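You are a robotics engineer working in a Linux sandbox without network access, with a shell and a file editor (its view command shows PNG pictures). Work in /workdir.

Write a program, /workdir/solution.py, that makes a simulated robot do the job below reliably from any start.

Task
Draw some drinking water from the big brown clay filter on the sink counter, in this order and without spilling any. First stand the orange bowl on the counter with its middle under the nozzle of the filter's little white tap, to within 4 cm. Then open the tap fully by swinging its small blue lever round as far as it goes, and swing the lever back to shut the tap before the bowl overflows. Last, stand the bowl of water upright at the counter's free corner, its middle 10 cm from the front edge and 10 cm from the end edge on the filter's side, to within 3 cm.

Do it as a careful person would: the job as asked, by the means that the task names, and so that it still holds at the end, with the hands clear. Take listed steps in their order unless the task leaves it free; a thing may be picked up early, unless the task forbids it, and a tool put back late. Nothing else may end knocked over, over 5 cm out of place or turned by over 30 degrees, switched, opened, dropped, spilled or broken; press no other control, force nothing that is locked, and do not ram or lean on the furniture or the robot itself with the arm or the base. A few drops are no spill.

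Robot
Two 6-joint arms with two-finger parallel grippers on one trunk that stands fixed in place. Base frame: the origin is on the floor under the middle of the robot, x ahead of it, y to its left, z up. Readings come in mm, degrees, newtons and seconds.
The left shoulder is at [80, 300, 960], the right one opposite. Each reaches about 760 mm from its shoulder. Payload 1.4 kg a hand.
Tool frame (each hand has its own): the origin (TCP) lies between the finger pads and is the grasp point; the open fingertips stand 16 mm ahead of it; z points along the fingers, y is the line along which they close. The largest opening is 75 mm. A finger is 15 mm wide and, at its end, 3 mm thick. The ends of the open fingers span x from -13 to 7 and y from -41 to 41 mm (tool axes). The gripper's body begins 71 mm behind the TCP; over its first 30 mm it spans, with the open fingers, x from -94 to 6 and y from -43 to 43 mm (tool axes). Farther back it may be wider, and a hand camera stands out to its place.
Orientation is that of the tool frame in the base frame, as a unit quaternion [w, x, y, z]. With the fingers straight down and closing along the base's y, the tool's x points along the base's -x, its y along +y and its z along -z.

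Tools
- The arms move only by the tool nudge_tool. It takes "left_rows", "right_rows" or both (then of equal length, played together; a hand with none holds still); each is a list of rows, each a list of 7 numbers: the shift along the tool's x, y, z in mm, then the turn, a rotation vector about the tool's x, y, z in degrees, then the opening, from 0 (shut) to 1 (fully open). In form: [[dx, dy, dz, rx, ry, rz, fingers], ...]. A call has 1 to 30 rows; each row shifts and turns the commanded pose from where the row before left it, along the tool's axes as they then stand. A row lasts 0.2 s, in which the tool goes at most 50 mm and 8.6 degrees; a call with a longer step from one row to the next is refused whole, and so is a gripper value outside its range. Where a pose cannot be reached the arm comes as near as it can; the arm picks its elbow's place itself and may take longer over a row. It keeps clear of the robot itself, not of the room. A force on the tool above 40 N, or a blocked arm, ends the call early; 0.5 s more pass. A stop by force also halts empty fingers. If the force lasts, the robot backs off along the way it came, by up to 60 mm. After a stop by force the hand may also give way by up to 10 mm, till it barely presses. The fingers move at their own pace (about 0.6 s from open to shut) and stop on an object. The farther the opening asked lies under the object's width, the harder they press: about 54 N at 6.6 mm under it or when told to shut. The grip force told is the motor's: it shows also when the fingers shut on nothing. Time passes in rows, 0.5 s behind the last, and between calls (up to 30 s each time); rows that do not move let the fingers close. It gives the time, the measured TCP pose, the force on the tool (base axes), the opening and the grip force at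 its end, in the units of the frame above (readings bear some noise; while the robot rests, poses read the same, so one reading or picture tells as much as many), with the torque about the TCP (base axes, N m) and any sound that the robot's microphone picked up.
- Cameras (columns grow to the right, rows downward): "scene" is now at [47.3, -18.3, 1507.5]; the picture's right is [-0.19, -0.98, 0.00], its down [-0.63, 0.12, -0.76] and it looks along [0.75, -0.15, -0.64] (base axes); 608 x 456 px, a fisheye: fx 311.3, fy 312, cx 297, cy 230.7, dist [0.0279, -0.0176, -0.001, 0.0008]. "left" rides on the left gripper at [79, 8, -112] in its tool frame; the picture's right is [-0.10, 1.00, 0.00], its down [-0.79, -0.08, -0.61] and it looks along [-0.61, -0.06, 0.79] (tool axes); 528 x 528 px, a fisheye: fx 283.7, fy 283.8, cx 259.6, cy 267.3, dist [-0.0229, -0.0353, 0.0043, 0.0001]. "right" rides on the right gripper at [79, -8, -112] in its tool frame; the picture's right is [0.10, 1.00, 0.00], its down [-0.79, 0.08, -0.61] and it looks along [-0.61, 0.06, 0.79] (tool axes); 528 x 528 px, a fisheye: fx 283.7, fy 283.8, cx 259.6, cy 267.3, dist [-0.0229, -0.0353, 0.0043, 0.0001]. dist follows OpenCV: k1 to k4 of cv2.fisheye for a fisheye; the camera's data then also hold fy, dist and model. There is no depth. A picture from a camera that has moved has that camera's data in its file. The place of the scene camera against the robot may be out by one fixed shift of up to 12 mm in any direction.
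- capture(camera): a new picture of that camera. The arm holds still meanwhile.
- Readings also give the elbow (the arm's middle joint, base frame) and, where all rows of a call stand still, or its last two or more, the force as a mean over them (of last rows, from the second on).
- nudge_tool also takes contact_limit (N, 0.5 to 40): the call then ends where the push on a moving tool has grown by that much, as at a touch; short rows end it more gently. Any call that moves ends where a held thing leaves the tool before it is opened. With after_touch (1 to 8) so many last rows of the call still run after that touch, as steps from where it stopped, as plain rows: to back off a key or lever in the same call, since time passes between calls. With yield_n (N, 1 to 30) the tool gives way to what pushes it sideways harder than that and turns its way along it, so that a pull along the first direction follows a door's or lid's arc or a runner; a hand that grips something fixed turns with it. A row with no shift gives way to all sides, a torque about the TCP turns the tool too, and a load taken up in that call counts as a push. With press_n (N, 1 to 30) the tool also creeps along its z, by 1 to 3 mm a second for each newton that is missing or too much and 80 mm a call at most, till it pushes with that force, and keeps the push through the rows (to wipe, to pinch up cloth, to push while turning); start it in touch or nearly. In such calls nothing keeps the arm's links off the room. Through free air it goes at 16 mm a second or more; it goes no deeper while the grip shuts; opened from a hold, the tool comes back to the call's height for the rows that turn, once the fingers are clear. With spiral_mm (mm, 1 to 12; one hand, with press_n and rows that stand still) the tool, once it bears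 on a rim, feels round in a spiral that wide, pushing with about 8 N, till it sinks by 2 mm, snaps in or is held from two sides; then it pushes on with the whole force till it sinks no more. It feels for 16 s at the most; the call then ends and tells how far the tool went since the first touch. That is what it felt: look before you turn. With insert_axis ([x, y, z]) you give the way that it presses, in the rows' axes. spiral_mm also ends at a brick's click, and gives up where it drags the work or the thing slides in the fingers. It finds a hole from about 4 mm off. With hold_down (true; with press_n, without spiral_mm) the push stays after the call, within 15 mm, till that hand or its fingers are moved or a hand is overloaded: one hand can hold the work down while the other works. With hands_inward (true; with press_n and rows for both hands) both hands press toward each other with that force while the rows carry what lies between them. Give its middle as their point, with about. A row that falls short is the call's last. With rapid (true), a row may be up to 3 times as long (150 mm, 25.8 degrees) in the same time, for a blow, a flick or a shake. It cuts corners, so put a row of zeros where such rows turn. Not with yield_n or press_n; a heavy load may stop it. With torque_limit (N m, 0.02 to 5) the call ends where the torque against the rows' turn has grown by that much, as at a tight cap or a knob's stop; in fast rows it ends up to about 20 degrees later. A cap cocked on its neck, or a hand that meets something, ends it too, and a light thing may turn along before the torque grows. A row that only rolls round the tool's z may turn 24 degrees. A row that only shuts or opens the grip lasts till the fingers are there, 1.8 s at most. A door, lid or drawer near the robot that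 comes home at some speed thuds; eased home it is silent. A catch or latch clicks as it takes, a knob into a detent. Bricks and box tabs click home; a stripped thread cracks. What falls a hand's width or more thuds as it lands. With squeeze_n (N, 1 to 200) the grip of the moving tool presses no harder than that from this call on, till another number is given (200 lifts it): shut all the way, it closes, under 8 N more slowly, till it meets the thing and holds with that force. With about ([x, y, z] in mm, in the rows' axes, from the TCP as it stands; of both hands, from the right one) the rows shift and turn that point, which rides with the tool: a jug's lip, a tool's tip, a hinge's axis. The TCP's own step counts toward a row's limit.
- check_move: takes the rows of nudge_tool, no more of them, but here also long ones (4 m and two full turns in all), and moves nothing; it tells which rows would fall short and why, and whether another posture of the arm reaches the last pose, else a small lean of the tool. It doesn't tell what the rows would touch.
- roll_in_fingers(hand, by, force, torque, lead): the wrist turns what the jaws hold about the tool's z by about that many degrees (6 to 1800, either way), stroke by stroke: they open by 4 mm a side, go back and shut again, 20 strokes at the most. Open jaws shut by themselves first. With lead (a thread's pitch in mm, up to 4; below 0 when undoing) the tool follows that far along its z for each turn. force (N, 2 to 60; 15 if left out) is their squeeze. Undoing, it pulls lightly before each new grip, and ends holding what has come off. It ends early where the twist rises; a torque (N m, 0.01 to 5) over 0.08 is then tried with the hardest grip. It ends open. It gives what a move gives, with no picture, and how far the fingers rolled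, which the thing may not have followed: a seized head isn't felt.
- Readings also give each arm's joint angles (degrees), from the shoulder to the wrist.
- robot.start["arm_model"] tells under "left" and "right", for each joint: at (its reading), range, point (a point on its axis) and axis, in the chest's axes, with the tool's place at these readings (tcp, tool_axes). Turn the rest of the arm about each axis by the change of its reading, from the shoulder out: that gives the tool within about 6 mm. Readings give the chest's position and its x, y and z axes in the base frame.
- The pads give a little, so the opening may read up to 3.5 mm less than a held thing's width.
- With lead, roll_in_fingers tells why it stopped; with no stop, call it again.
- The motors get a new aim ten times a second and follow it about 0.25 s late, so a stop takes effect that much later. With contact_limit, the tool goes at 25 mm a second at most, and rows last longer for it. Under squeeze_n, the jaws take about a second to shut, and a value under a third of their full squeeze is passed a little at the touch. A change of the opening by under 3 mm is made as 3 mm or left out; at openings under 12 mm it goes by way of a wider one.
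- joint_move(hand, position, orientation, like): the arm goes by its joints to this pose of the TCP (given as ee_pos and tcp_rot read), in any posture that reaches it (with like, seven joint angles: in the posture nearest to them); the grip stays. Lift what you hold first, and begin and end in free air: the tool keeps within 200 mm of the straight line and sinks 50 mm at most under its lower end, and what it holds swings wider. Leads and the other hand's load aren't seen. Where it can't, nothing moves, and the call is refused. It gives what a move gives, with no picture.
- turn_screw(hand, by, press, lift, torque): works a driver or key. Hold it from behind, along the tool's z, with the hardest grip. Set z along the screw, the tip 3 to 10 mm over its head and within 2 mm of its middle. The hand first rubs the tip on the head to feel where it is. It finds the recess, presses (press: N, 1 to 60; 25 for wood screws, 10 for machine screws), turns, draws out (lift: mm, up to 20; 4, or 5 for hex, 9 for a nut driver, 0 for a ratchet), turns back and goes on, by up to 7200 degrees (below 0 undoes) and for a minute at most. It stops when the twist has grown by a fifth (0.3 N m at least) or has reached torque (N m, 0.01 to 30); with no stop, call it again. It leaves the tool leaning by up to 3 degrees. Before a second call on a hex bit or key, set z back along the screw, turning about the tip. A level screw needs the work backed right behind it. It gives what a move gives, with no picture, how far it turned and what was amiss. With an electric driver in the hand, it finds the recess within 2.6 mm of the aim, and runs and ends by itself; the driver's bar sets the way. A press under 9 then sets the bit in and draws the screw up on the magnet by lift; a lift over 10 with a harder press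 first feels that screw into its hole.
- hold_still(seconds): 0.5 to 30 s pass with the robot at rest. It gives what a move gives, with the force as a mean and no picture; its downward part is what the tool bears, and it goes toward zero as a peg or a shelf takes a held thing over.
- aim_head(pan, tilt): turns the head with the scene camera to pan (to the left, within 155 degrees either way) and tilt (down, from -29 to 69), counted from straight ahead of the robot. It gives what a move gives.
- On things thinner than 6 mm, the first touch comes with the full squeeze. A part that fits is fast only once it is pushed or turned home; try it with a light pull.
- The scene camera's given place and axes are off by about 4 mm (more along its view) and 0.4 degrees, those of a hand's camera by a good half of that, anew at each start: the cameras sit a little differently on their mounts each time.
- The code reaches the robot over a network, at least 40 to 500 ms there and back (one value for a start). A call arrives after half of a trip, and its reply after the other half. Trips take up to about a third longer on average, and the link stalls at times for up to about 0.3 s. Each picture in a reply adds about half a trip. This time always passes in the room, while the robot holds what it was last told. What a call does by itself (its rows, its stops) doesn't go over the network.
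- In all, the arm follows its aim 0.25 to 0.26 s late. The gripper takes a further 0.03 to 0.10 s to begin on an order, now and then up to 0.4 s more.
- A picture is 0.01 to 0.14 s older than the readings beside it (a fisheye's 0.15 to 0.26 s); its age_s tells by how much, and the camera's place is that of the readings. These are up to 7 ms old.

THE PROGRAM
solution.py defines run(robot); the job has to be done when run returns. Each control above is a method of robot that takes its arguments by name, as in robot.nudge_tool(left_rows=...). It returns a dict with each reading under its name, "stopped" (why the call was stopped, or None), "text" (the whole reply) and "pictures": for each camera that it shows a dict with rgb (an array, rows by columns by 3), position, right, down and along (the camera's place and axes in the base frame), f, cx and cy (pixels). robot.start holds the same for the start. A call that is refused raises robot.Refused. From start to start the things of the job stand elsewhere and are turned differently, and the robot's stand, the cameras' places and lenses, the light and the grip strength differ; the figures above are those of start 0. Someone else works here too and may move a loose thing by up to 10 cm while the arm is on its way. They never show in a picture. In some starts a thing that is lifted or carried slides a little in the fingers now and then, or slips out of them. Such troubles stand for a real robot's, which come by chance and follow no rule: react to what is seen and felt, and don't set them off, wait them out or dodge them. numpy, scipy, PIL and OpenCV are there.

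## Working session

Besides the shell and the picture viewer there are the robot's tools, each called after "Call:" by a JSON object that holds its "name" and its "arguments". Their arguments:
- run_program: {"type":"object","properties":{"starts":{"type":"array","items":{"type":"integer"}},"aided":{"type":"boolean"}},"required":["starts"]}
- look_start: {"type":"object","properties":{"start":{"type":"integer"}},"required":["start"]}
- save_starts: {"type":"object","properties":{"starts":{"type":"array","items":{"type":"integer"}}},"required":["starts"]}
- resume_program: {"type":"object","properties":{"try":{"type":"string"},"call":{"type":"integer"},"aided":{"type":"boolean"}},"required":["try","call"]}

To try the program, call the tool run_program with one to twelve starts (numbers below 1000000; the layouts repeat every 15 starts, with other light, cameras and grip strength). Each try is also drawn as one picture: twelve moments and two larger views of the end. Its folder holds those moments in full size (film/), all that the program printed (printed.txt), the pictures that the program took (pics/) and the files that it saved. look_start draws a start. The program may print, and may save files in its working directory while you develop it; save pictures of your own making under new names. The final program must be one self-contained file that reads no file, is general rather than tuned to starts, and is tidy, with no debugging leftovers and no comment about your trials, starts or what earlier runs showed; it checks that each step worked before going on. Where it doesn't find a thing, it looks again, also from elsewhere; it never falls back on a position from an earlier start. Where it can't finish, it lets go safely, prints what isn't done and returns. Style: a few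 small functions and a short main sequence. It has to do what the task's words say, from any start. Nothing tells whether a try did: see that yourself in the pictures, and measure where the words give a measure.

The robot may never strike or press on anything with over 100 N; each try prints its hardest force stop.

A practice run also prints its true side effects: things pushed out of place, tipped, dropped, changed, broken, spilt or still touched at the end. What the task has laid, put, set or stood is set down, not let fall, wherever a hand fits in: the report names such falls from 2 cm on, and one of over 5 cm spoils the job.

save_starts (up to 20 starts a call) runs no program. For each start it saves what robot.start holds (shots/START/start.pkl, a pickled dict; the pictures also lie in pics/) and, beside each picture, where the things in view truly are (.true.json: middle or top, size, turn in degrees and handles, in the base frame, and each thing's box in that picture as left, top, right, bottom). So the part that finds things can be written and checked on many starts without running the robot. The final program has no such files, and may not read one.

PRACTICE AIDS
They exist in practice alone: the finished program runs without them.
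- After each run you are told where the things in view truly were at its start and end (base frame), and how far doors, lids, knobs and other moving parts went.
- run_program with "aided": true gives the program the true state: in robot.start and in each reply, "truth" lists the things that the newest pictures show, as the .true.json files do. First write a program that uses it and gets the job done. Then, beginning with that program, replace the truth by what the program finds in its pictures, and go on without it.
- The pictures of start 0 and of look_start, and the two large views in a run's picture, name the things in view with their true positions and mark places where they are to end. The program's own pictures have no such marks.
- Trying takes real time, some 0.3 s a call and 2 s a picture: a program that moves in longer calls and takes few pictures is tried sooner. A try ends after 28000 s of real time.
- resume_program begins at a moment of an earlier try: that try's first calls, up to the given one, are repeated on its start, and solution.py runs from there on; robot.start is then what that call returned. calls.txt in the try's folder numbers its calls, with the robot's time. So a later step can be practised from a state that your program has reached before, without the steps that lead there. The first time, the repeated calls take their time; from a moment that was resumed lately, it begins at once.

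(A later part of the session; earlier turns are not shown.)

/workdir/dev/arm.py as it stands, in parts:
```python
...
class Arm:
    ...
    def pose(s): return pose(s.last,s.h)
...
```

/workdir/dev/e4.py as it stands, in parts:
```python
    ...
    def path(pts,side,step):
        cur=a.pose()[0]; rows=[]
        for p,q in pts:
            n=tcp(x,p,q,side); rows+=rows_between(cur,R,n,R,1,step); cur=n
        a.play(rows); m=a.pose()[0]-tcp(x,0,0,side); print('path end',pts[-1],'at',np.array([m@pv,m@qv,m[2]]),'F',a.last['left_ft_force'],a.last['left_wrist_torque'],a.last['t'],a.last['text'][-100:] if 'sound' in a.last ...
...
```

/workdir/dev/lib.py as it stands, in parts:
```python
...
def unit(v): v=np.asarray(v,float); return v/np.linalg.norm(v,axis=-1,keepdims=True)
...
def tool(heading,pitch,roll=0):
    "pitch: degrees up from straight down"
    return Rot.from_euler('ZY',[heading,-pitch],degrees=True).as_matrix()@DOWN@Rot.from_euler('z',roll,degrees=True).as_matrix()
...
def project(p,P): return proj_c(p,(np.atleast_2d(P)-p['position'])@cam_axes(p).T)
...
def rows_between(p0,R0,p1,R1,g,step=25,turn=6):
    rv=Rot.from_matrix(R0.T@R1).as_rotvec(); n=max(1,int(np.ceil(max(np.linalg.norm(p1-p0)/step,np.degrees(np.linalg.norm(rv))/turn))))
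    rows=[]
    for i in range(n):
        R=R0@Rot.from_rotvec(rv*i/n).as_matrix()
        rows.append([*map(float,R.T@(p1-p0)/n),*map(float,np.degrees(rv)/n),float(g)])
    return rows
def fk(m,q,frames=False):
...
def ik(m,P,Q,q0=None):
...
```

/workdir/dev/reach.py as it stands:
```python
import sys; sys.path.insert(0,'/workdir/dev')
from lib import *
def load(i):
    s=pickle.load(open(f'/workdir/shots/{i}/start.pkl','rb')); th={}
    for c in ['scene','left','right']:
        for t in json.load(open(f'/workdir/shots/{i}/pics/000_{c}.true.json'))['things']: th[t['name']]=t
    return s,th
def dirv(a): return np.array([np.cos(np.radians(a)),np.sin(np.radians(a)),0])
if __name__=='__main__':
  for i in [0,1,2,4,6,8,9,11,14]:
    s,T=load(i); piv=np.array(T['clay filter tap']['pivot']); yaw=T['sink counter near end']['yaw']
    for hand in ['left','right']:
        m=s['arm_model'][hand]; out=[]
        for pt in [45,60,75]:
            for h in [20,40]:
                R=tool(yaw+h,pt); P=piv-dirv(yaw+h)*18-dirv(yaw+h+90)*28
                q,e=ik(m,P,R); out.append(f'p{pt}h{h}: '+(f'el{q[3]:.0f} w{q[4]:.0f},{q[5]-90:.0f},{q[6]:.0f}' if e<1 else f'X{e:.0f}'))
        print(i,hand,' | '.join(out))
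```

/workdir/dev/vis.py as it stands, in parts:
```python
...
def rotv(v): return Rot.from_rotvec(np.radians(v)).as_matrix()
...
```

View /tmp/m.png

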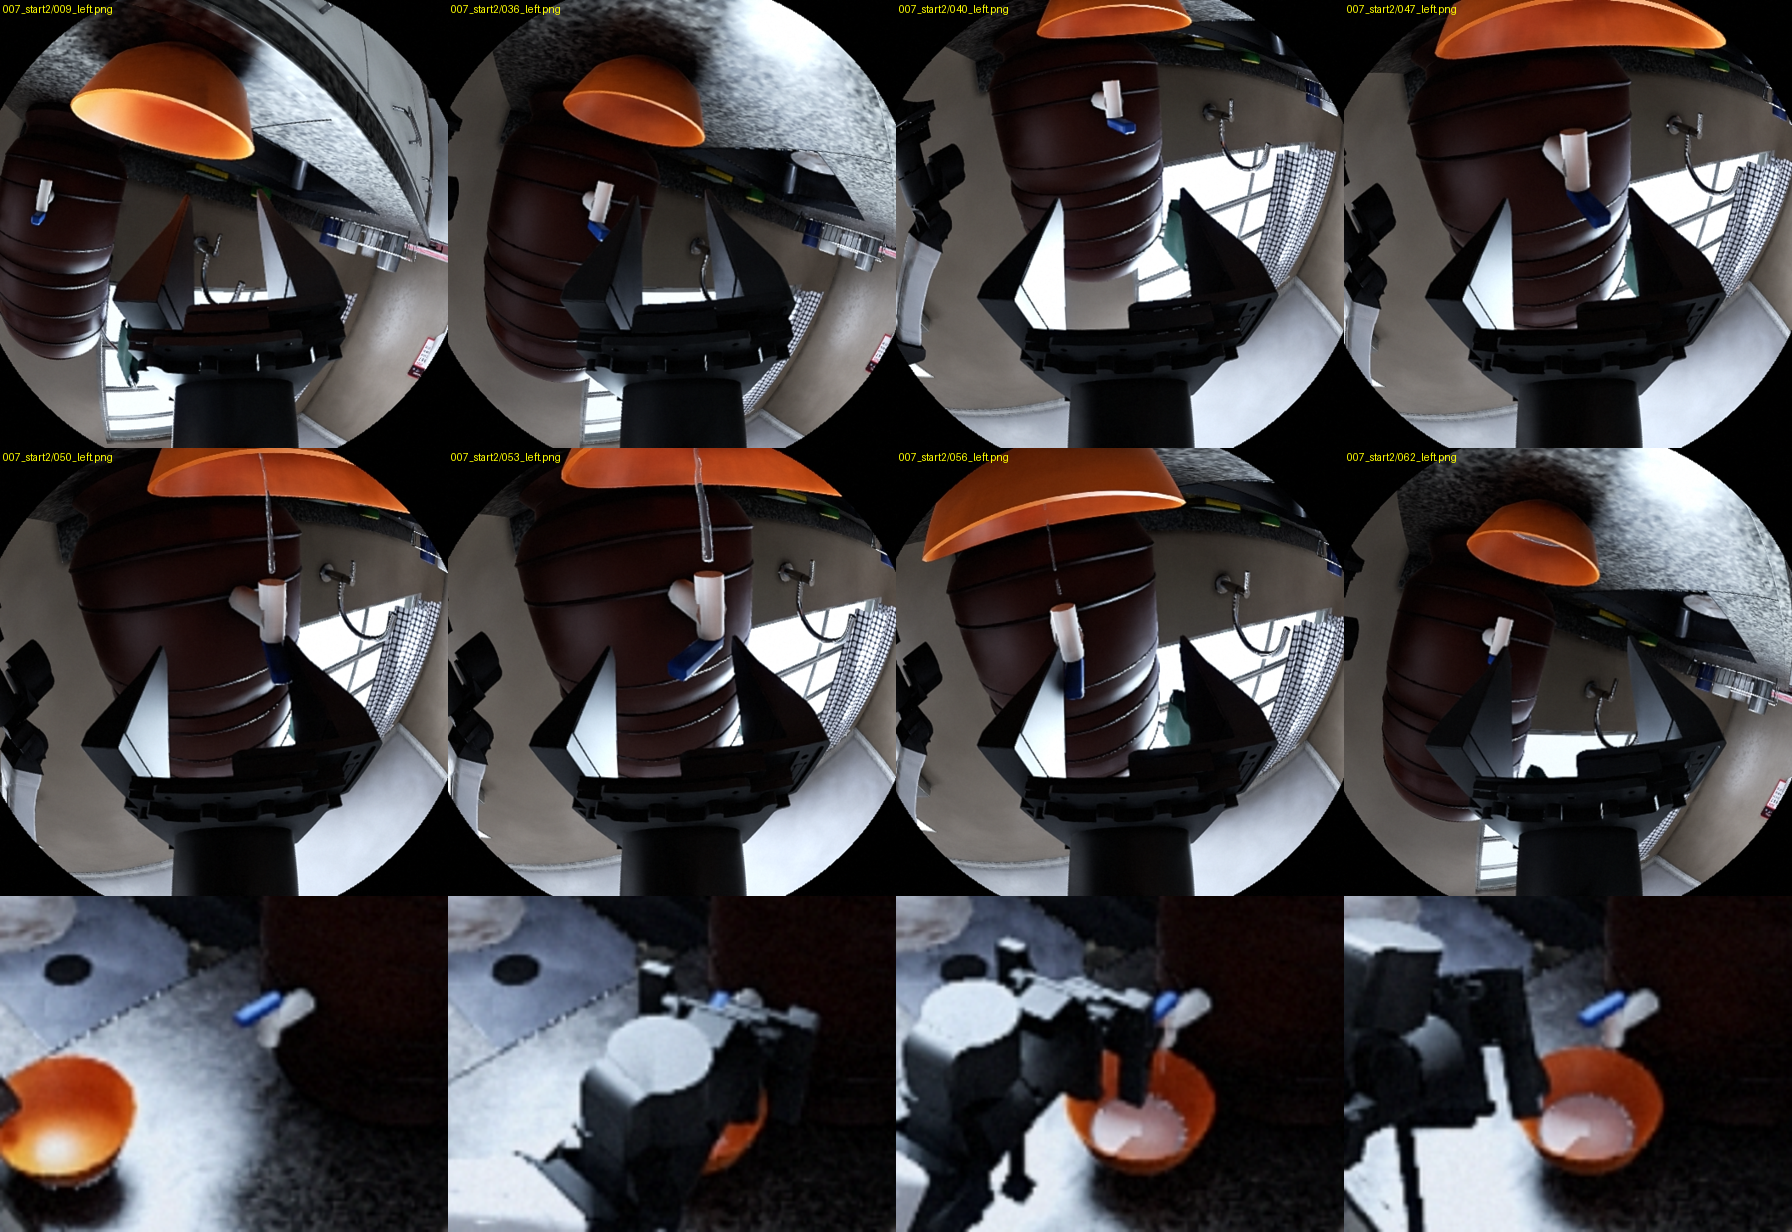

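```bash
cd /workdir; cat > dev/e5.py <<'E'
def run(robot):
    T={t['name']:t for t in robot.start['truth']}
    piv=np.array(T['clay filter tap']['pivot'])+[0,0,1]; yaw=T['sink counter near end']['yaw']
    m=robot.start['arm_model']['left']; cp,cR=pose(robot.start,'left'); log=[]
    def go(p,R,step=20):
        nonlocal cp,cR
        rows=rows_between(cp,cR,np.array(p,float),R,1,step); r=robot.nudge_tool(left_rows=rows+[[0]*6+[1]]*2); cp,cR=np.array(p,float),R
        log.append((cp,cR,{k:v for k,v in r.items() if k not in('pictures','truth')})); return r
    go(cp+[0,0,100],cR); go([380,300,1060],tool(0,45))
    R=tool(yaw+20,90); c=piv-R[:,2]*85+[0,0,50]; go(c,R)
    rng=np.random.default_rng(1)
    for k in range(24):
        go(c+rng.uniform(-30,30,3),R@rotv(rng.uniform(-4,4,3)*(k>11)))
    pickle.dump((m,log),open('log.pkl','wb'))
E
cat dev/lib.py dev/arm.py dev/vis.py dev/e5.py > solution.py
```

```text
(no output)
```

Call:
{"name": "run_program", "arguments": {"starts": [2,24,41], "aided": true}}

```text
start 2: the program ran to its end; ended at 50 s after 27 calls; force stops 0; side effects: none; picture: runs/008_start2/film.png
truly, at the start (base frame, mm): bowl middle [513.0, 159.0, 898.0], turned 173.0 degrees; sink counter near end top [502.0, 78.0, 870.0], turned -45.0 degrees; clay filter tap middle [544.0, 0.0, 1026.0], turned to 0.0 degrees (shut 0.0, open 80.0); clay water filter middle [661.0, -116.0, 995.0], turned -135.0 degrees
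truly, at the end (base frame, mm): bowl middle [513.0, 159.0, 898.0], turned 173.0 degrees; sink counter near end top [502.0, 78.0, 870.0], turned -45.0 degrees; clay filter tap middle [544.0, 0.0, 1026.0], turned to 0.0 degrees (shut 0.0, open 80.0); clay water filter middle [661.0, -116.0, 995.0], turned -135.0 degrees; clay filter top chamber middle [679.0, -134.0, 1220.0], turned -135.0 degrees; clay filter lid middle [679.0, -134.0, 1344.0], turned -45.0 degrees
truly, parts that move: clay filter tap turns from 0 (shut) to 80 (open) degrees: 0 at the start, 0 to 0 on the way, 0 at the end; sink window lever turns from 0 (shut) to 60 (open) degrees: -0 at the start, -0 to -0 on the way, -0 at the end

start 24: the program ran to its end; ended at 48 s after 27 calls; force stops 0; side effects: none; picture: runs/008_start24/film.png
truly, at the start (base frame, mm): bowl middle [607.0, 52.0, 898.0], turned -162.0 degrees; sink counter near end top [573.0, -64.0, 870.0], turned -45.0 degrees; clay filter tap middle [615.0, -141.0, 1026.0], turned to 0.0 degrees (shut 0.0, open 80.0); clay water filter middle [732.0, -258.0, 995.0], turned -135.0 degrees
truly, at the end (base frame, mm): bowl middle [607.0, 52.0, 898.0], turned -162.0 degrees; sink counter near end top [573.0, -64.0, 870.0], turned -45.0 degrees; clay filter tap middle [615.0, -141.0, 1026.0], turned to 0.0 degrees (shut 0.0, open 80.0); clay water filter middle [732.0, -258.0, 995.0], turned -135.0 degrees; clay filter top chamber middle [750.0, -276.0, 1220.0], turned -135.0 degrees; clay filter lid middle [750.0, -276.0, 1344.0], turned -45.0 degrees
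truly, parts that move: clay filter tap turns from 0 (shut) to 80 (open) degrees: 0 at the start, 0 to 0 on the way, 0 at the end; sink window lever turns from 0 (shut) to 60 (open) degrees: -0 at the start, -0 to -0 on the way, -0 at the end

start 41: the program ran to its end; ended at 53 s after 27 calls; force stops 0; side effects: none; picture: runs/008_start41/film.png
truly, at the start (base frame, mm): bowl middle [564.0, 171.0, 898.0], turned 14.0 degrees; sink counter near end top [600.0, 110.0, 870.0], turned 0.0 degrees; clay filter tap middle [685.0, 85.0, 1026.0], turned to 0.0 degrees (shut 0.0, open 80.0); used coffee cup middle [752.0, 388.0, 760.0], turned 70.0 degrees
truly, at the end (base frame, mm): bowl middle [564.0, 171.0, 898.0], turned 14.0 degrees; sink counter near end top [600.0, 110.0, 870.0], turned 0.0 degrees; clay filter tap middle [685.0, 85.0, 1026.0], turned to 0.0 degrees (shut 0.0, open 80.0); clay water filter middle [849.0, 85.0, 995.0], turned -90.0 degrees; clay filter top chamber middle [875.0, 85.0, 1220.0], turned -90.0 degrees; clay filter lid middle [875.0, 85.0, 1344.0], turned 0.0 degrees
truly, parts that move: clay filter tap turns from 0 (shut) to 80 (open) degrees: 0 at the start, 0 to 0 on the way, 0 at the end; sink window lever turns from 0 (shut) to 60 (open) degrees: -0 at the start, -0 to -0 on the way, -0 at the end
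```

```bash
cd /workdir; cat > /tmp/d.py <<'E'
import sys,glob; sys.path.insert(0,'/workdir/dev')
from lib import *
np.set_printoptions(precision=2)
I=[0,1,3,4,5,6]
for f in sorted(glob.glob('/workdir/runs/008*/log.pkl')):
    m,log=pickle.load(open(f,'rb')); L=[];D=[];prev=None;E=[]
    for cp,cR,r in log[2:]:
        q=np.array(r['left_joint angles']); P,Q=pose(r,'left'); p,R=fk(m,q); E.append(p-P)
        qm,_=ik(m,P,Q,q); qc,_=ik(m,cp,cR,q)
        if prev is not None: L.append((qc-qm)[I]); D.append((q-prev)[I])
        prev=q
    L=np.array(L);D=np.array(D); print(f,'fk err',np.abs(E).max(0))
    for j in range(6):
        a=L[D[:,j]>.6,j]; b=L[D[:,j]<-.6,j]
        print('  joint',j,'plus',a.mean().round(2),a.std().round(2),'minus',b.mean().round(2),b.std().round(2),'half',((a.mean()-b.mean())/2).round(2))
E
python3 /tmp/d.py
```

```text
/workdir/runs/008_start2/log.pkl fk err [0.41 0.68 0.86]
  joint 0 plus 0.24 0.12 minus -0.14 0.15 half 0.19
  joint 1 plus 0.42 0.19 minus -0.74 0.26 half 0.58
  joint 2 plus 0.55 0.27 minus -0.51 0.18 half 0.53
  joint 3 plus 0.54 0.3 minus -0.55 0.2 half 0.54
  joint 4 plus 0.45 0.21 minus -0.29 0.25 half 0.37
  joint 5 plus 0.07 0.03 minus -0.42 0.15 half 0.24
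/workdir/runs/008_start24/log.pkl fk err [0.53 0.65 0.97]
  joint 0 plus 0.19 0.11 minus -0.12 0.08 half 0.15
  joint 1 plus 0.87 0.22 minus -0.86 0.13 half 0.87
  joint 2 plus 0.4 0.29 minus -0.82 0.37 half 0.61
  joint 3 plus 0.39 0.29 minus -0.67 0.4 half 0.53
  joint 4 plus 0.44 0.25 minus -0.12 0.12 half 0.28
  joint 5 plus 0.39 0.19 minus -0.4 0.19 half 0.39
/workdir/runs/008_start41/log.pkl fk err [0.38 0.68 0.62]
  joint 0 plus 0.17 0.08 minus -0.07 0.1 half 0.12
  joint 1 plus 0.94 0.16 minus -0.66 0.19 half 0.8
  joint 2 plus 0.35 0.27 minus -0.83 0.42 half 0.59
  joint 3 plus 0.12 0.48 minus -0.7 0.52 half 0.41
  joint 4 plus 0.44 0.15 minus -0.28 0.13 half 0.36
  joint 5 plus 0.14 0.2 minus -0.58 0.37 half 0.36
```

```bash
cd /workdir; cat >> dev/lib.py <<'E'
def jac(m,q):
    R=np.eye(3); t=np.zeros(3); ax=[]
    for a,p,q0,qi in zip(m['axis'],m['point'],m['at'],q):
        if np.linalg.norm(a)<.5: continue
        p=np.array(p); ax.append((R@unit(a),R@p+t)); Rj=Rot.from_rotvec(unit(a)*np.radians(qi-q0)).as_matrix()
        t=t+R@(p-Rj@p); R=R@Rj
    P=R@np.array(m['tcp'])+t
    return np.array([np.r_[np.cross(a,P-p),a] for a,p in ax]).T
E
cat > /tmp/d.py <<'E'
import sys,glob; sys.path.insert(0,'/workdir/dev')
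from reach import *
np.set_printoptions(precision=2)
I=[0,1,3,4,5,6]
for f in sorted(glob.glob('/workdir/runs/008*/log.pkl')):
    m,log=pickle.load(open(f,'rb')); L=[];Tq=[]
    for cp,cR,r in log[2:]:
        q=np.array(r['left_joint angles']); P,Q=pose(r,'left'); J=jac(m,q)
        L.append(np.linalg.solve(J,np.r_[cp-P,Rot.from_matrix(cR@Q.T).as_rotvec()]))
        Tq.append(J.T@np.r_[r['left_mean force'],1000*np.array(r['left_wrist_torque'])]/1000)
    L=np.array(L);Tq=np.array(Tq)
    print([ (np.polyfit(L[:,j],Tq[:,j],1)[0].round(1),np.corrcoef(L[:,j],Tq[:,j])[0,1].round(2)) for j in range(6)])
K=np.array([80,80,80,10,10,10])*1000.
for i in [1,2,6,9,11]:
    s,T=load(i); piv=np.array(T['clay filter tap']['pivot']); yaw=T['sink counter near end']['yaw']; m=s['arm_model']['left']
    R=tool(yaw+20,90); q,e=ik(m,piv-R[:,2]*32-R[:,1]*50,R); J=jac(m,q)[:3]; C=J@np.diag(1/K)@J.T; B=np.array([-R[:,2],-R[:,1],[0,0,1]])
    print(i,q,'C pqz mm/N',(B@C@B.T).round(2).tolist())
E
python3 /tmp/d.py
```

```text
[(np.float64(-65.8), np.float64(-0.7)), (np.float64(-37.1), np.float64(-0.58)), (np.float64(-93.1), np.float64(-0.88)), (np.float64(19.7), np.float64(0.44)), (np.float64(14.1), np.float64(0.58)), (np.float64(3.5), np.float64(0.25))]
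[(np.float64(-75.1), np.float64(-0.47)), (np.float64(-35.5), np.float64(-0.8)), (np.float64(-83.5), np.float64(-0.89)), (np.float64(28.1), np.float64(0.61)), (np.float64(27.9), np.float64(0.38)), (np.float64(3.2), np.float64(0.2))]
[(np.float64(-92.7), np.float64(-0.22)), (np.float64(-35.2), np.float64(-0.82)), (np.float64(-71.4), np.float64(-0.87)), (np.float64(13.7), np.float64(0.33)), (np.float64(72.7), np.float64(0.47)), (np.float64(9.7), np.float64(0.27))]
1 [ 23.82   5.75   0.   135.55 -51.3   88.83   0.  ] C pqz mm/N [[0.74, -0.02, -1.77], [-0.02, 5.92, -0.04], [-1.77, -0.04, 10.92]]
2 [ 42.8   20.9    0.   115.93 -46.83 107.8   -0.01] C pqz mm/N [[0.78, 0.64, -1.52], [0.64, 6.76, 0.49], [-1.52, 0.49, 11.48]]
6 [ 24.74  36.08   0.    92.14 -38.23  89.75   0.  ] C pqz mm/N [[0.52, -0.02, -1.42], [-0.02, 8.17, -0.01], [-1.42, -0.01, 13.43]]
9 [ 48.56  52.46   0.    63.16 -25.62 113.56   0.  ] C pqz mm/N [[0.91, 1.71, -0.92], [1.71, 8.64, 0.4], [-0.92, 0.4, 13.76]]
11 [ 35.07  60.07   0.    48.88 -18.95 145.07   0.01] C pqz mm/N [[2.87, 2.77, -0.32], [2.77, 6.22, 0.46], [-0.32, 0.46, 10.34]]
```

```bash
cd /workdir; cat > /tmp/d.py <<'E'
import sys,glob; sys.path.insert(0,'/workdir/dev')
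from reach import *
np.set_printoptions(precision=2)
for f in sorted(glob.glob('/workdir/runs/008*/log.pkl')):
    m,log=pickle.load(open(f,'rb')); A=[];W=[]
    for cp,cR,r in log[2:]:
        q=np.array(r['left_joint angles']); P,Q=pose(r,'left'); J=jac(m,q)
        L=np.linalg.solve(J,np.r_[cp-P,Rot.from_matrix(cR@Q.T).as_rotvec()]); J[:3]/=1000
        A.append(np.c_[-np.linalg.inv(J.T)*L,np.eye(6)]); W.append(np.r_[r['left_mean force'],r['left_wrist_torque']])
    A=np.array(A);W=np.array(W)
    for nm,sl in [('F',slice(0,3)),('T',slice(3,6))]:
        a=A[:,sl].reshape(-1,12); w=W[:,sl].ravel(); k=np.linalg.lstsq(a,w,rcond=None)[0]; print(nm,k[:6],'res',np.std(a@k-w).round(2),'of',np.std(w).round(2))
E
python3 /tmp/d.py
```

```text
F [  54.53   50.84   53.9     5.86   -4.81 -124.69] res 1.04 of 2.48
T [ 8.76 -1.25 -0.3   2.4   1.54  2.88] res 0.03 of 0.05
F [ 53.98  88.37  24.12  14.34  -1.69 159.63] res 1.39 of 4.46
T [-6.86  1.96  0.65  2.52  4.08  3.49] res 0.04 of 0.06
F [29.58 86.95 24.24 -1.99  5.03 93.55] res 1.35 of 4.31
T [-1.12  0.94  0.3   0.38  4.44  0.69] res 0.04 of 0.05
```

```bash
cd /workdir; cat > /tmp/rect.py <<'E'
import sys,glob; sys.path.insert(0,'/workdir/dev')
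from reach import *
from PIL import Image
W=Image.new('RGB',(1800,900))
for j,i in enumerate([0,1,2,3,4,5,6,7,8,9,10,11,12,13,14,26,41,1001]):
    s,T=load(i); p=s['pictures']['scene']; piv=np.array(T['clay filter tap']['pivot']); yaw=T['sink counter near end']['yaw']
    c=piv-dirv(yaw)*229-dirv(yaw+90)*175; c[2]=870
    u,v=np.meshgrid(np.arange(450,-150,-2.),np.arange(450,-150,-2.),indexing='ij')
    px=project(p,c+u.reshape(-1,1)*dirv(yaw)+v.reshape(-1,1)*dirv(yaw+90)).reshape(300,300,2).astype(np.float32)
    im=cv2.remap(p['rgb'],px,None,cv2.INTER_CUBIC); im=(255*(im/255.)**.7).astype(np.uint8)
    cv2.drawMarker(im,(225,225),(0,255,0),cv2.MARKER_CROSS,14)
    W.paste(Image.fromarray(im),(300*(j%6),300*(j//6)))
W.save('/tmp/m.png')
E
python3 /tmp/rect.py
```

```text
(no output)
```

View /tmp/m.png

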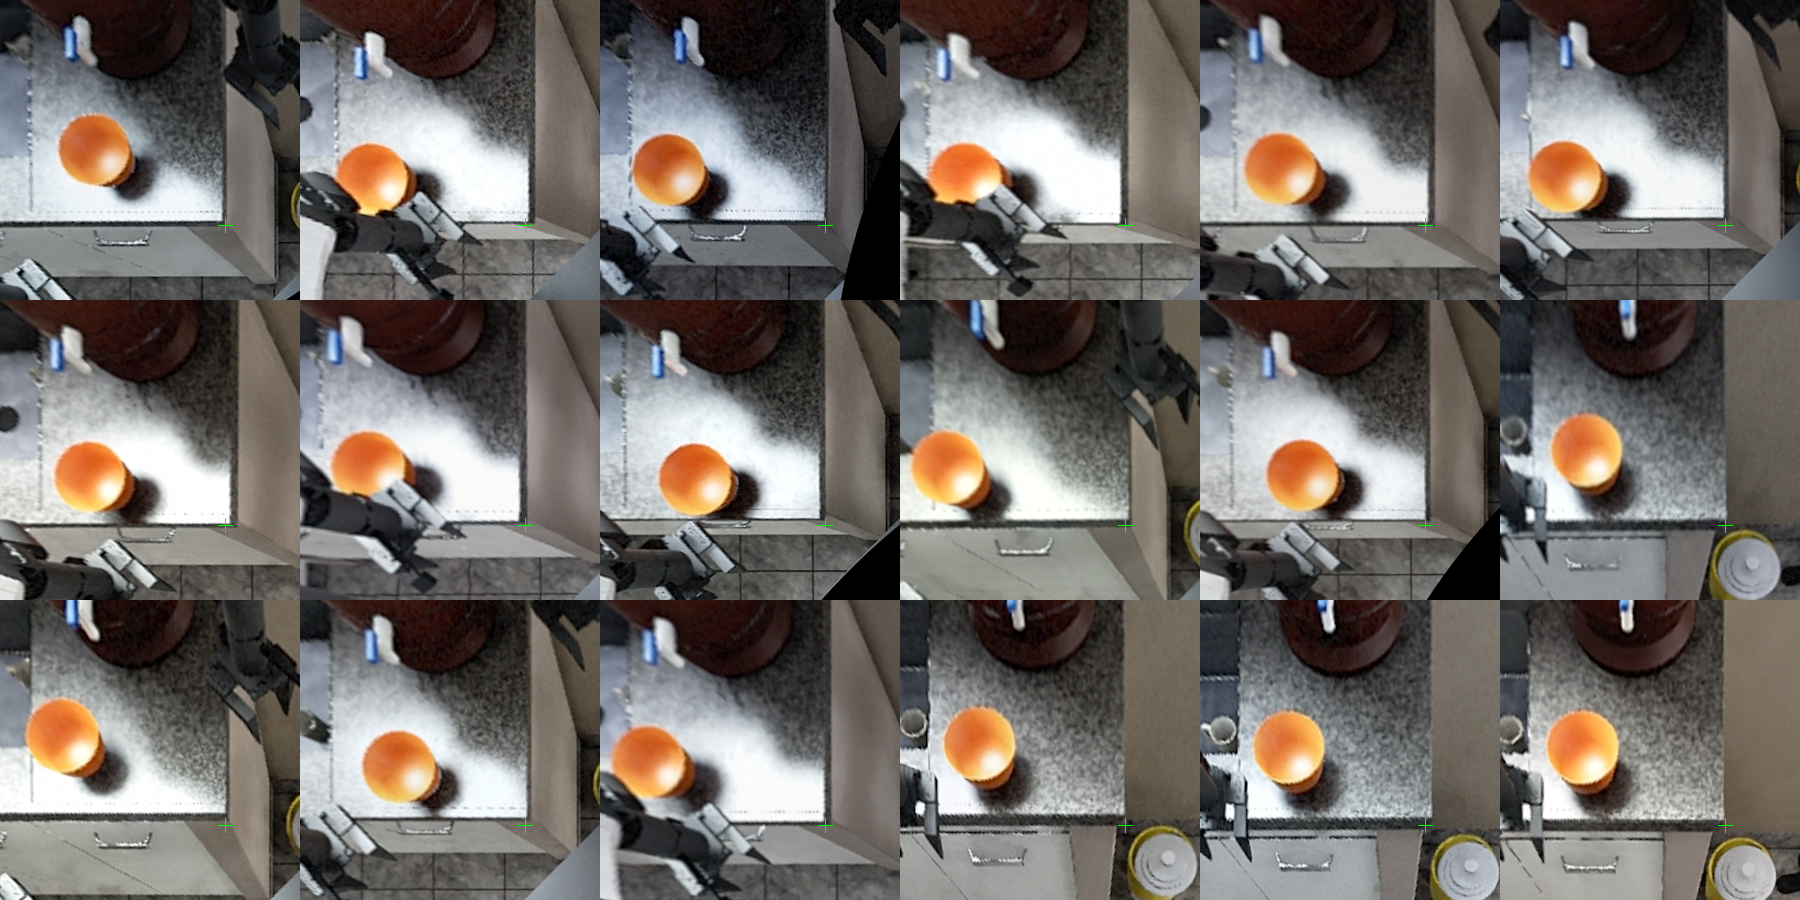

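```bash
mkdir -p /workdir/src; cd /workdir; cat > src/1_head.py <<'E'
"""Draws water from the clay filter into the orange bowl and stands the bowl at the counter's free corner.

The left arm does all of it. The head camera gives the layout, and the hand camera guides every contact,
since the arm's readings are only roughly true. Lengths are in mm, angles in degrees, forces in N.
"""
from collections import namedtuple

import cv2
import numpy as np
from scipy.optimize import least_squares
from scipy.spatial.transform import Rotation

COUNTER_Z, SLAB = 870, 25
RIM_Z, RIM_RADIUS, WALL_LEAN = COUNTER_Z + 56, 65, 20
LEVER_Z, LEVER_TAIL, LEVER_END, LEVER_SIDE, LEVER_OPEN = COUNTER_Z + 156, 6.5, 34.5, 6, 80

UP = np.array([0.0, 0.0, 1.0])
RING = np.array([[np.cos(a), np.sin(a), 0] for a in np.linspace(0, 2 * np.pi, 48, endpoint=False)])

Site = namedtuple("Site", "tap corner yaw")  # the lever's pivot, the free corner, the heading into the counter


class Failed(Exception):
    """A step that could not be done."""


# ---------------------------------------------------------------- geometry

def toward(heading):
    return np.array([np.cos(np.radians(heading)), np.sin(np.radians(heading)), 0.0])


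def turn(vector):
    return Rotation.from_rotvec(vector, degrees=True).as_matrix()


def at_height(point, z):
    return np.array([point[0], point[1], z], float)


def gap(a, b):
    """Distance in plan."""
    return np.hypot(a[0] - b[0], a[1] - b[1])


def stretch(pic, angle):
    """The fisheye's factor between a ray's angle and its distance from the picture's middle."""
    return 1 + sum(k * angle ** (2 * i + 2) for i, k in enumerate(pic["dist"]))


def project(pic, points):
    x, y, z = np.moveaxis((points - pic["position"]) @ np.array([pic["right"], pic["down"], pic["along"]]).T, -1, 0)
    off = np.hypot(x, y) + 1e-9
    angle = np.minimum(np.arctan2(off, z), 1.5)
    scale = angle * stretch(pic, angle) / off
    return np.stack([pic["cx"] + pic["f"] * scale * x, pic["cy"] + pic["fy"] * scale * y], -1)


def rays(pic, pixels):
    x, y = (pixels[:, 0] - pic["cx"]) / pic["f"], (pixels[:, 1] - pic["cy"]) / pic["fy"]
    angle = off = np.hypot(x, y) + 1e-9
    for _ in range(8):
        angle = np.minimum(off / stretch(pic, angle), 1.5)
    scale = np.sin(angle) / off
    return np.c_[x * scale, y * scale, np.cos(angle)] @ np.array([pic["right"], pic["down"], pic["along"]])


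def on_level(pic, pixels, z):
    way = rays(pic, pixels)
    return pic["position"] + way * ((z - pic["position"][2]) / np.minimum(way[:, 2:], -1e-3))


E
cat > src/2_see.py <<'E'
# ---------------------------------------------------------------- seeing

def colours(pic):
    return np.moveaxis(pic["rgb"].astype(np.float32), -1, 0)


def sample(image, pixels):
    return cv2.remap(image, pixels.astype(np.float32), None, cv2.INTER_LINEAR, borderMode=cv2.BORDER_REPLICATE)


def blobs(mask, least):
    """The pixels of each patch of the mask, largest first."""
    _, labels, stats, _ = cv2.connectedComponentsWithStats(mask.astype(np.uint8))
    area = stats[:, cv2.CC_STAT_AREA]
    return [np.argwhere(labels == k)[:, ::-1] for k in np.argsort(-area) if k and area[k] >= least]


def blue_blobs(pic, least):
    r, g, b = colours(pic)
    return blobs((b - r > 0.38 * b) & (b - g > 0.15 * b) & (b - r > 18), least)


def nearest_edges(pic, points, image, reach):
    """Along the outline of the points: weights that place each probe, its normal, and where the image falls off."""
    flat = project(pic, points)
    hull = cv2.convexHull(flat.astype(np.float32), returnPoints=False)[:, 0]
    hull = np.r_[hull, hull[0]]
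    sides = np.diff(flat[hull], axis=0)
    length = np.r_[0, np.cumsum(np.linalg.norm(sides, axis=1))]
    side, part = np.divmod(np.interp(np.linspace(0, length[-1], 60, endpoint=False), length, range(len(hull))), 1)
    side, own = side.astype(int), np.eye(len(points))
    weights = own[hull[side]] * (1 - part[:, None]) + own[hull[side + 1]] * part[:, None]
    normals = sides[side][:, ::-1] * [1, -1] / np.linalg.norm(sides[side], axis=1, keepdims=True)
    steps = np.arange(-reach - 1, reach + 1.1, 0.25)
    profile = sample(image, (weights @ flat)[:, None] + steps[:, None] * normals[:, None])
    fall = profile[:, :-8] - profile[:, 8:]
    edges = weights @ flat + steps[4:-4][fall.argmax(1), None] * normals
    clear = fall.max(1) > max(8, 0.15 * np.percentile(fall.max(1), 80))
    return weights[clear], normals[clear], edges[clear]


def fit_outlines(pic, shapes, images, start, spread, reaches):
    """Fits the convex shapes(x) to edges of their images; gives x and the share of the outlines that matches."""
    x = np.array(start, float)
    for reach in reaches:
        found = [nearest_edges(pic, points, image, reach) for points, image in zip(shapes(x), images)]

        def misfit(x):
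            return np.concatenate([((project(pic, weights @ points) - edges) * normals).sum(1)
                                   for points, (weights, normals, edges) in zip(shapes(x), found)])

        x = least_squares(lambda x: np.r_[misfit(x), np.ravel((x - start) / spread)], x, loss="soft_l1",
                          f_scale=reach / 6, xtol=1e-5, ftol=1e-3, max_nfev=15).x
    return x, np.sum(np.abs(misfit(x)) < 1.2) / (60 * len(images))


def find_rim(pic, from_head):
    """The middle of the bowl's rim and its tilt, or None. From the head the bowl is taken to be on the counter."""
    r, g, b = colours(pic)
    best = None
    for pixels in blobs((r - b > 75) & (r - b > 0.5 * r) & (g > 0.2 * r) & (g < 0.8 * r), 300)[:2]:
        way = rays(pic, pixels)
        mean = way.mean(0) / np.linalg.norm(way.mean(0))
        across = np.cross(mean, UP) / np.hypot(*mean[:2])
        ends = way[[(way @ across).argmin(), (way @ across).argmax()]]
        middle = pic["position"] + ends.mean(0) * 2 * RIM_RADIUS / np.ptp(ends @ across)
        if from_head:
            middle = on_level(pic, pixels, RIM_Z - 3).mean(0)
        x, match = fit_outlines(pic, lambda x: [x[:3] + RIM_RADIUS * RING @ turn([*x[3:], 0]).T], [r - b],
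                                [*middle, 0, 0], [50, 50, 50, 1, 1] if from_head else [50, 50, 50, 6, 6],
                                (5, 3, 2) if from_head else (16, 10, 6, 3, 3))
        if match > 0.55 and abs(x[2] - RIM_Z) < 70:
            if from_head:
                x[:3] = on_level(pic, project(pic, x[None, :3]), RIM_Z)[0]
            return x[:3], np.hypot(*x[3:]), match
    return best


def tap_shapes(x, yaw):
    """The lever and the tap's upright body for x: the pivot, a small turn of the whole, the lever's angle."""
    box = np.array([[a, b, z] for a in (-LEVER_TAIL, LEVER_END) for b in (-LEVER_SIDE, LEVER_SIDE) for z in (-5, 5)])
    lever = np.concatenate([box - np.sign(box) * bevel for bevel in 1.2 * (1 - np.eye(3))])
    body = np.r_[8 * RING[::2] - 43 * UP, 8 * RING[::2] - 5 * UP]
    axes = turn(x[3:6]) @ turn((yaw + 180) * UP)
    return [x[:3] + lever @ (axes @ turn(x[6] * UP)).T, x[:3] + body @ axes.T]


def fit_tap(pic, yaw, guess, spread):
    """The tap as the hand camera sees it (x of tap_shapes), or None."""
    r, _, b = colours(pic)
    middle = tap_shapes(guess, yaw)[0].mean(0)
    seen = [rays(pic, pixels).mean(0) for pixels in blue_blobs(pic, 60)]
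    seen = [pic["position"] + way * np.linalg.norm(middle - pic["position"]) - middle for way in seen]
    best, best_match = None, 0.4
    for shift in [s for s in sorted(seen, key=np.linalg.norm) if np.linalg.norm(s) < 70][:2]:
        x, match = fit_outlines(pic, lambda x: tap_shapes(x, yaw), [b - r, r], guess + np.r_[shift, 0, 0, 0, 0],
                                spread, (12, 8, 5, 3, 2))
        if match > best_match:
            best, best_match = x, match
    return best, best_match


def find_lever(pic):
    """In a head picture: the pivot of the shut lever and the heading from it to the filter, or None."""
    r, g, b = colours(pic)
    clay = ((r > 1.25 * g + 2) & (r > 1.1 * b) & (r < 150)).astype(np.float32)
    for pixels in blue_blobs(pic, 15):
        points = on_level(pic, pixels, LEVER_Z + 1)
        middle = points.mean(0)
        axes = np.linalg.svd(points - middle, full_matrices=False)[2]
        length, width = np.ptp((points - middle) @ axes[:2].T, axis=0)
        if not (28 < length < 60 and width < 0.7 * length and np.hypot(*middle[:2]) < 1100):
            continue
        for way in (axes[0], -axes[0]):
            if sample(clay, project(pic, (middle + 120 * way + 40 * RING)[None])).mean() > 0.7:
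                return middle + way * (LEVER_END - LEVER_TAIL) / 2, np.degrees(np.arctan2(way[1], way[0]))
    return None


def edge_steps(pic, image, origin, outward, along):
    """Distances outward from the origin, and by how much the image rises across a line on the counter there."""
    distances = np.arange(80.0, 400.0, 2.0)
    strips = sample(image, project(pic, origin + distances[:, None, None] * outward + along))
    return distances[2:-2], np.median(strips[4:] + strips[3:-1] - strips[1:-3] - strips[:-4], axis=1) / 2


def find_site(pic):
    """The tap and the counter's free corner in a head picture, or None."""
    lever = find_lever(pic)
    if lever is None:
        return None
    tap, heading = lever
    r, g, b = colours(pic)
    dark, beige = -np.log(g + 25), (r - b) / (r + g + b + 40)
    foot, span = at_height(tap, COUNTER_Z), np.linspace(-150, 100, 60)[:, None]

    def edges(yaw):
        return (edge_steps(pic, dark, foot, toward(yaw + 180), span * toward(yaw + 90)),
                edge_steps(pic, beige, foot, toward(yaw - 90), span * toward(yaw)))

    yaw = max(heading + np.arange(-20, 20.1, 0.5), key=lambda yaw: np.prod([rise.max() for _, rise in edges(yaw)]))
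    (distances, darker), (_, beiger) = edges(yaw)
    if darker.max() < 0.3 or beiger.max() < 0.015:
        return None
    first = np.argmax(darker > 0.6 * darker.max())
    front, end = distances[first + darker[first:first + 5].argmax()], distances[beiger.argmax()]
    beyond = (pic["position"] - foot) @ toward(yaw - 90) - end  # from there the slab's own side is seen too
    end -= SLAB * max(beyond, 0) / (pic["position"][2] - COUNTER_Z)
    return Site(tap, foot + front * toward(yaw + 180) + end * toward(yaw - 90), yaw), darker.max(), beiger.max(), heading


E
cat > dev/t_scene.py <<'E'
import sys,glob,time; sys.path.insert(0,'/workdir/dev')
from reach import load
import numpy as np, os
np.set_printoptions(precision=1,suppress=True,linewidth=170)
exec(open('/workdir/src/1_head.py').read()+open('/workdir/src/2_see.py').read())
for i in sorted(map(int,os.listdir('/workdir/shots'))):
    s,T=load(i); p=s['pictures']['scene']; piv=np.array(T['clay filter tap']['pivot']); yaw=T['sink counter near end']['yaw']
    c=piv-toward(yaw)*229-toward(yaw+90)*175; t=time.time()
    S=find_site(p); t1=time.time()-t; B=find_rim(p,True); Q=np.array([toward(yaw),toward(yaw+90)])
    if S is None: print(i,'NO SITE',find_lever(p)); continue
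    print(i,'tap',Q@(S[0].tap-piv),'corner',Q@(S[0].corner-c),'yaw',round(S[0].yaw-yaw,1),'lever',round(S[3]-yaw,1),'score %.2f %.3f'%S[1:3],'bowl',B and (Q@(B[0]-T['bowl']['centre']),B[1].round(1),B[2].round(2)),round(t1,2))
E
python3 dev/t_scene.py | sed 's/np.float64//g; s/array//g'
```

```text
0 tap [ 2.7 14.3] corner [8.9 9.2] yaw 0.4 lever 9.9 score 1.51 0.027 bowl (([0.1, 8.1]), (1.8), (0.92)) 0.11
1 tap [ 1.7 -3.6] corner [ 8.9 -2.3] yaw 0.1 lever 1.1 score 0.87 0.022 bowl (([ 2.2, -5.8]), (3.8), (0.78)) 0.11
2 tap [ 8.3 10.2] corner [11.   3.1] yaw -0.1 lever 5.9 score 1.48 0.032 bowl (([4.5, 7.6]), (1.0), (1.0)) 0.11
3 tap [ 0.9 11.1] corner [ 4.5 19.9] yaw -1.2 lever 1.8 score 0.58 0.024 bowl (([ 7.2, 13.7]), (9.4), (0.82)) 0.1
4 tap [5.5 5.7] corner [6.5 2.3] yaw -0.0 lever 12.5 score 1.22 0.020 bowl (([-2.6, -7.5]), (8.8), (0.68)) 0.1
5 tap [13.4 13.3] corner [16.2  6.1] yaw 0.6 lever 11.6 score 1.19 0.031 bowl (([5.7, 2.8]), (6.7), (0.8)) 0.1
6 tap [-2.7 -6.2] corner [ 3.3 -2.8] yaw -0.3 lever 12.2 score 1.19 0.024 bowl (([ -7.4, -14.6]), (8.0), (0.68)) 0.1
7 tap [12.4 27.3] corner [10.4 14.1] yaw 0.3 lever 11.3 score 0.57 0.017 bowl (([11.9, 25.6]), (7.3), (0.77)) 0.11
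8 tap [ 9.3 19.7] corner [13.3 17.3] yaw -0.3 lever 0.7 score 0.77 0.028 bowl (([ 7.3, 16.5]), (1.3), (1.0)) 0.1
9 NO SITE None
10 tap [7.2 6.9] corner [13.6  4.4] yaw 0.5 lever 4.5 score 0.87 0.034 bowl (([4.5, 4.1]), (2.7), (0.95)) 0.1
11 tap [2.9 7.8] corner [13.7 -4.1] yaw 1.8 lever 2.8 score 0.80 0.037 bowl (([0.7, 2.9]), (1.7), (0.9)) 0.1
12 tap [23.7 12.3] corner [25.3  7.1] yaw 0.2 lever 4.7 score 1.15 0.020 bowl (([12.7,  1.1]), (10.9), (0.82)) 0.11
13 tap [16.3  8. ] corner [15.3  2.5] yaw 0.0 lever 10.0 score 1.18 0.035 bowl (([8.7, 2. ]), (5.0), (0.83)) 0.1
14 tap [ 8.9 15. ] corner [7.2 9. ] yaw -0.2 lever 13.3 score 1.22 0.023 bowl (([-1.4,  1.4]), (11.8), (0.8)) 0.11
15 tap [15.7 26.1] corner [14.2 21.9] yaw -0.2 lever 8.3 score 1.43 0.036 bowl (([ 9.5, 20.3]), (3.2), (0.87)) 0.11
16 tap [4.  4.6] corner [10.6  0.9] yaw 1.2 lever 8.2 score 0.73 0.018 bowl (([0. , 2.6]), (2.3), (0.87)) 0.11
17 tap [4.1 8.1] corner [3.  2.2] yaw 0.6 lever 12.1 score 1.27 0.033 bowl (([-4.7,  4.5]), (1.6), (1.0)) 0.1
24 tap [2.8 7.4] corner [6.9 3.9] yaw -0.3 lever 7.2 score 1.21 0.030 bowl (([-4.5, -2.6]), (9.5), (0.8)) 0.1
26 tap [19.3 12.4] corner [20.8  3.2] yaw -0.5 lever 2.5 score 0.89 0.037 bowl (([9.6, 7.1]), (6.2), (0.67)) 0.1
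41 tap [ 7.7 -3.5] corner [ 14.7 -12.5] yaw 0.0 lever 1.5 score 0.81 0.042 bowl (([ 3.7, -7.9]), (2.0), (0.83)) 0.1
56 tap [15.2 10.9] corner [16.7  1.2] yaw 0.2 lever 3.2 score 0.77 0.030 bowl (([9.5, 7.6]), (1.9), (1.0)) 0.1
1001 tap [ 8.3 11.2] corner [10.8  2.9] yaw -0.2 lever 1.8 score 0.87 0.031 bowl (([2.6, 9.5]), (2.2), (0.9)) 0.11
5003 tap [2.7 7.5] corner [6.9 9.1] yaw -0.3 lever 3.7 score 0.88 0.025 bowl (([-2. ,  4.7]), (3.7), (0.88)) 0.1
77777 tap [ 9.3 17. ] corner [ 5.8 13.1] yaw -0.8 lever 9.2 score 1.24 0.036 bowl (([-0.7,  9.5]), (7.5), (0.68)) 0.11
```

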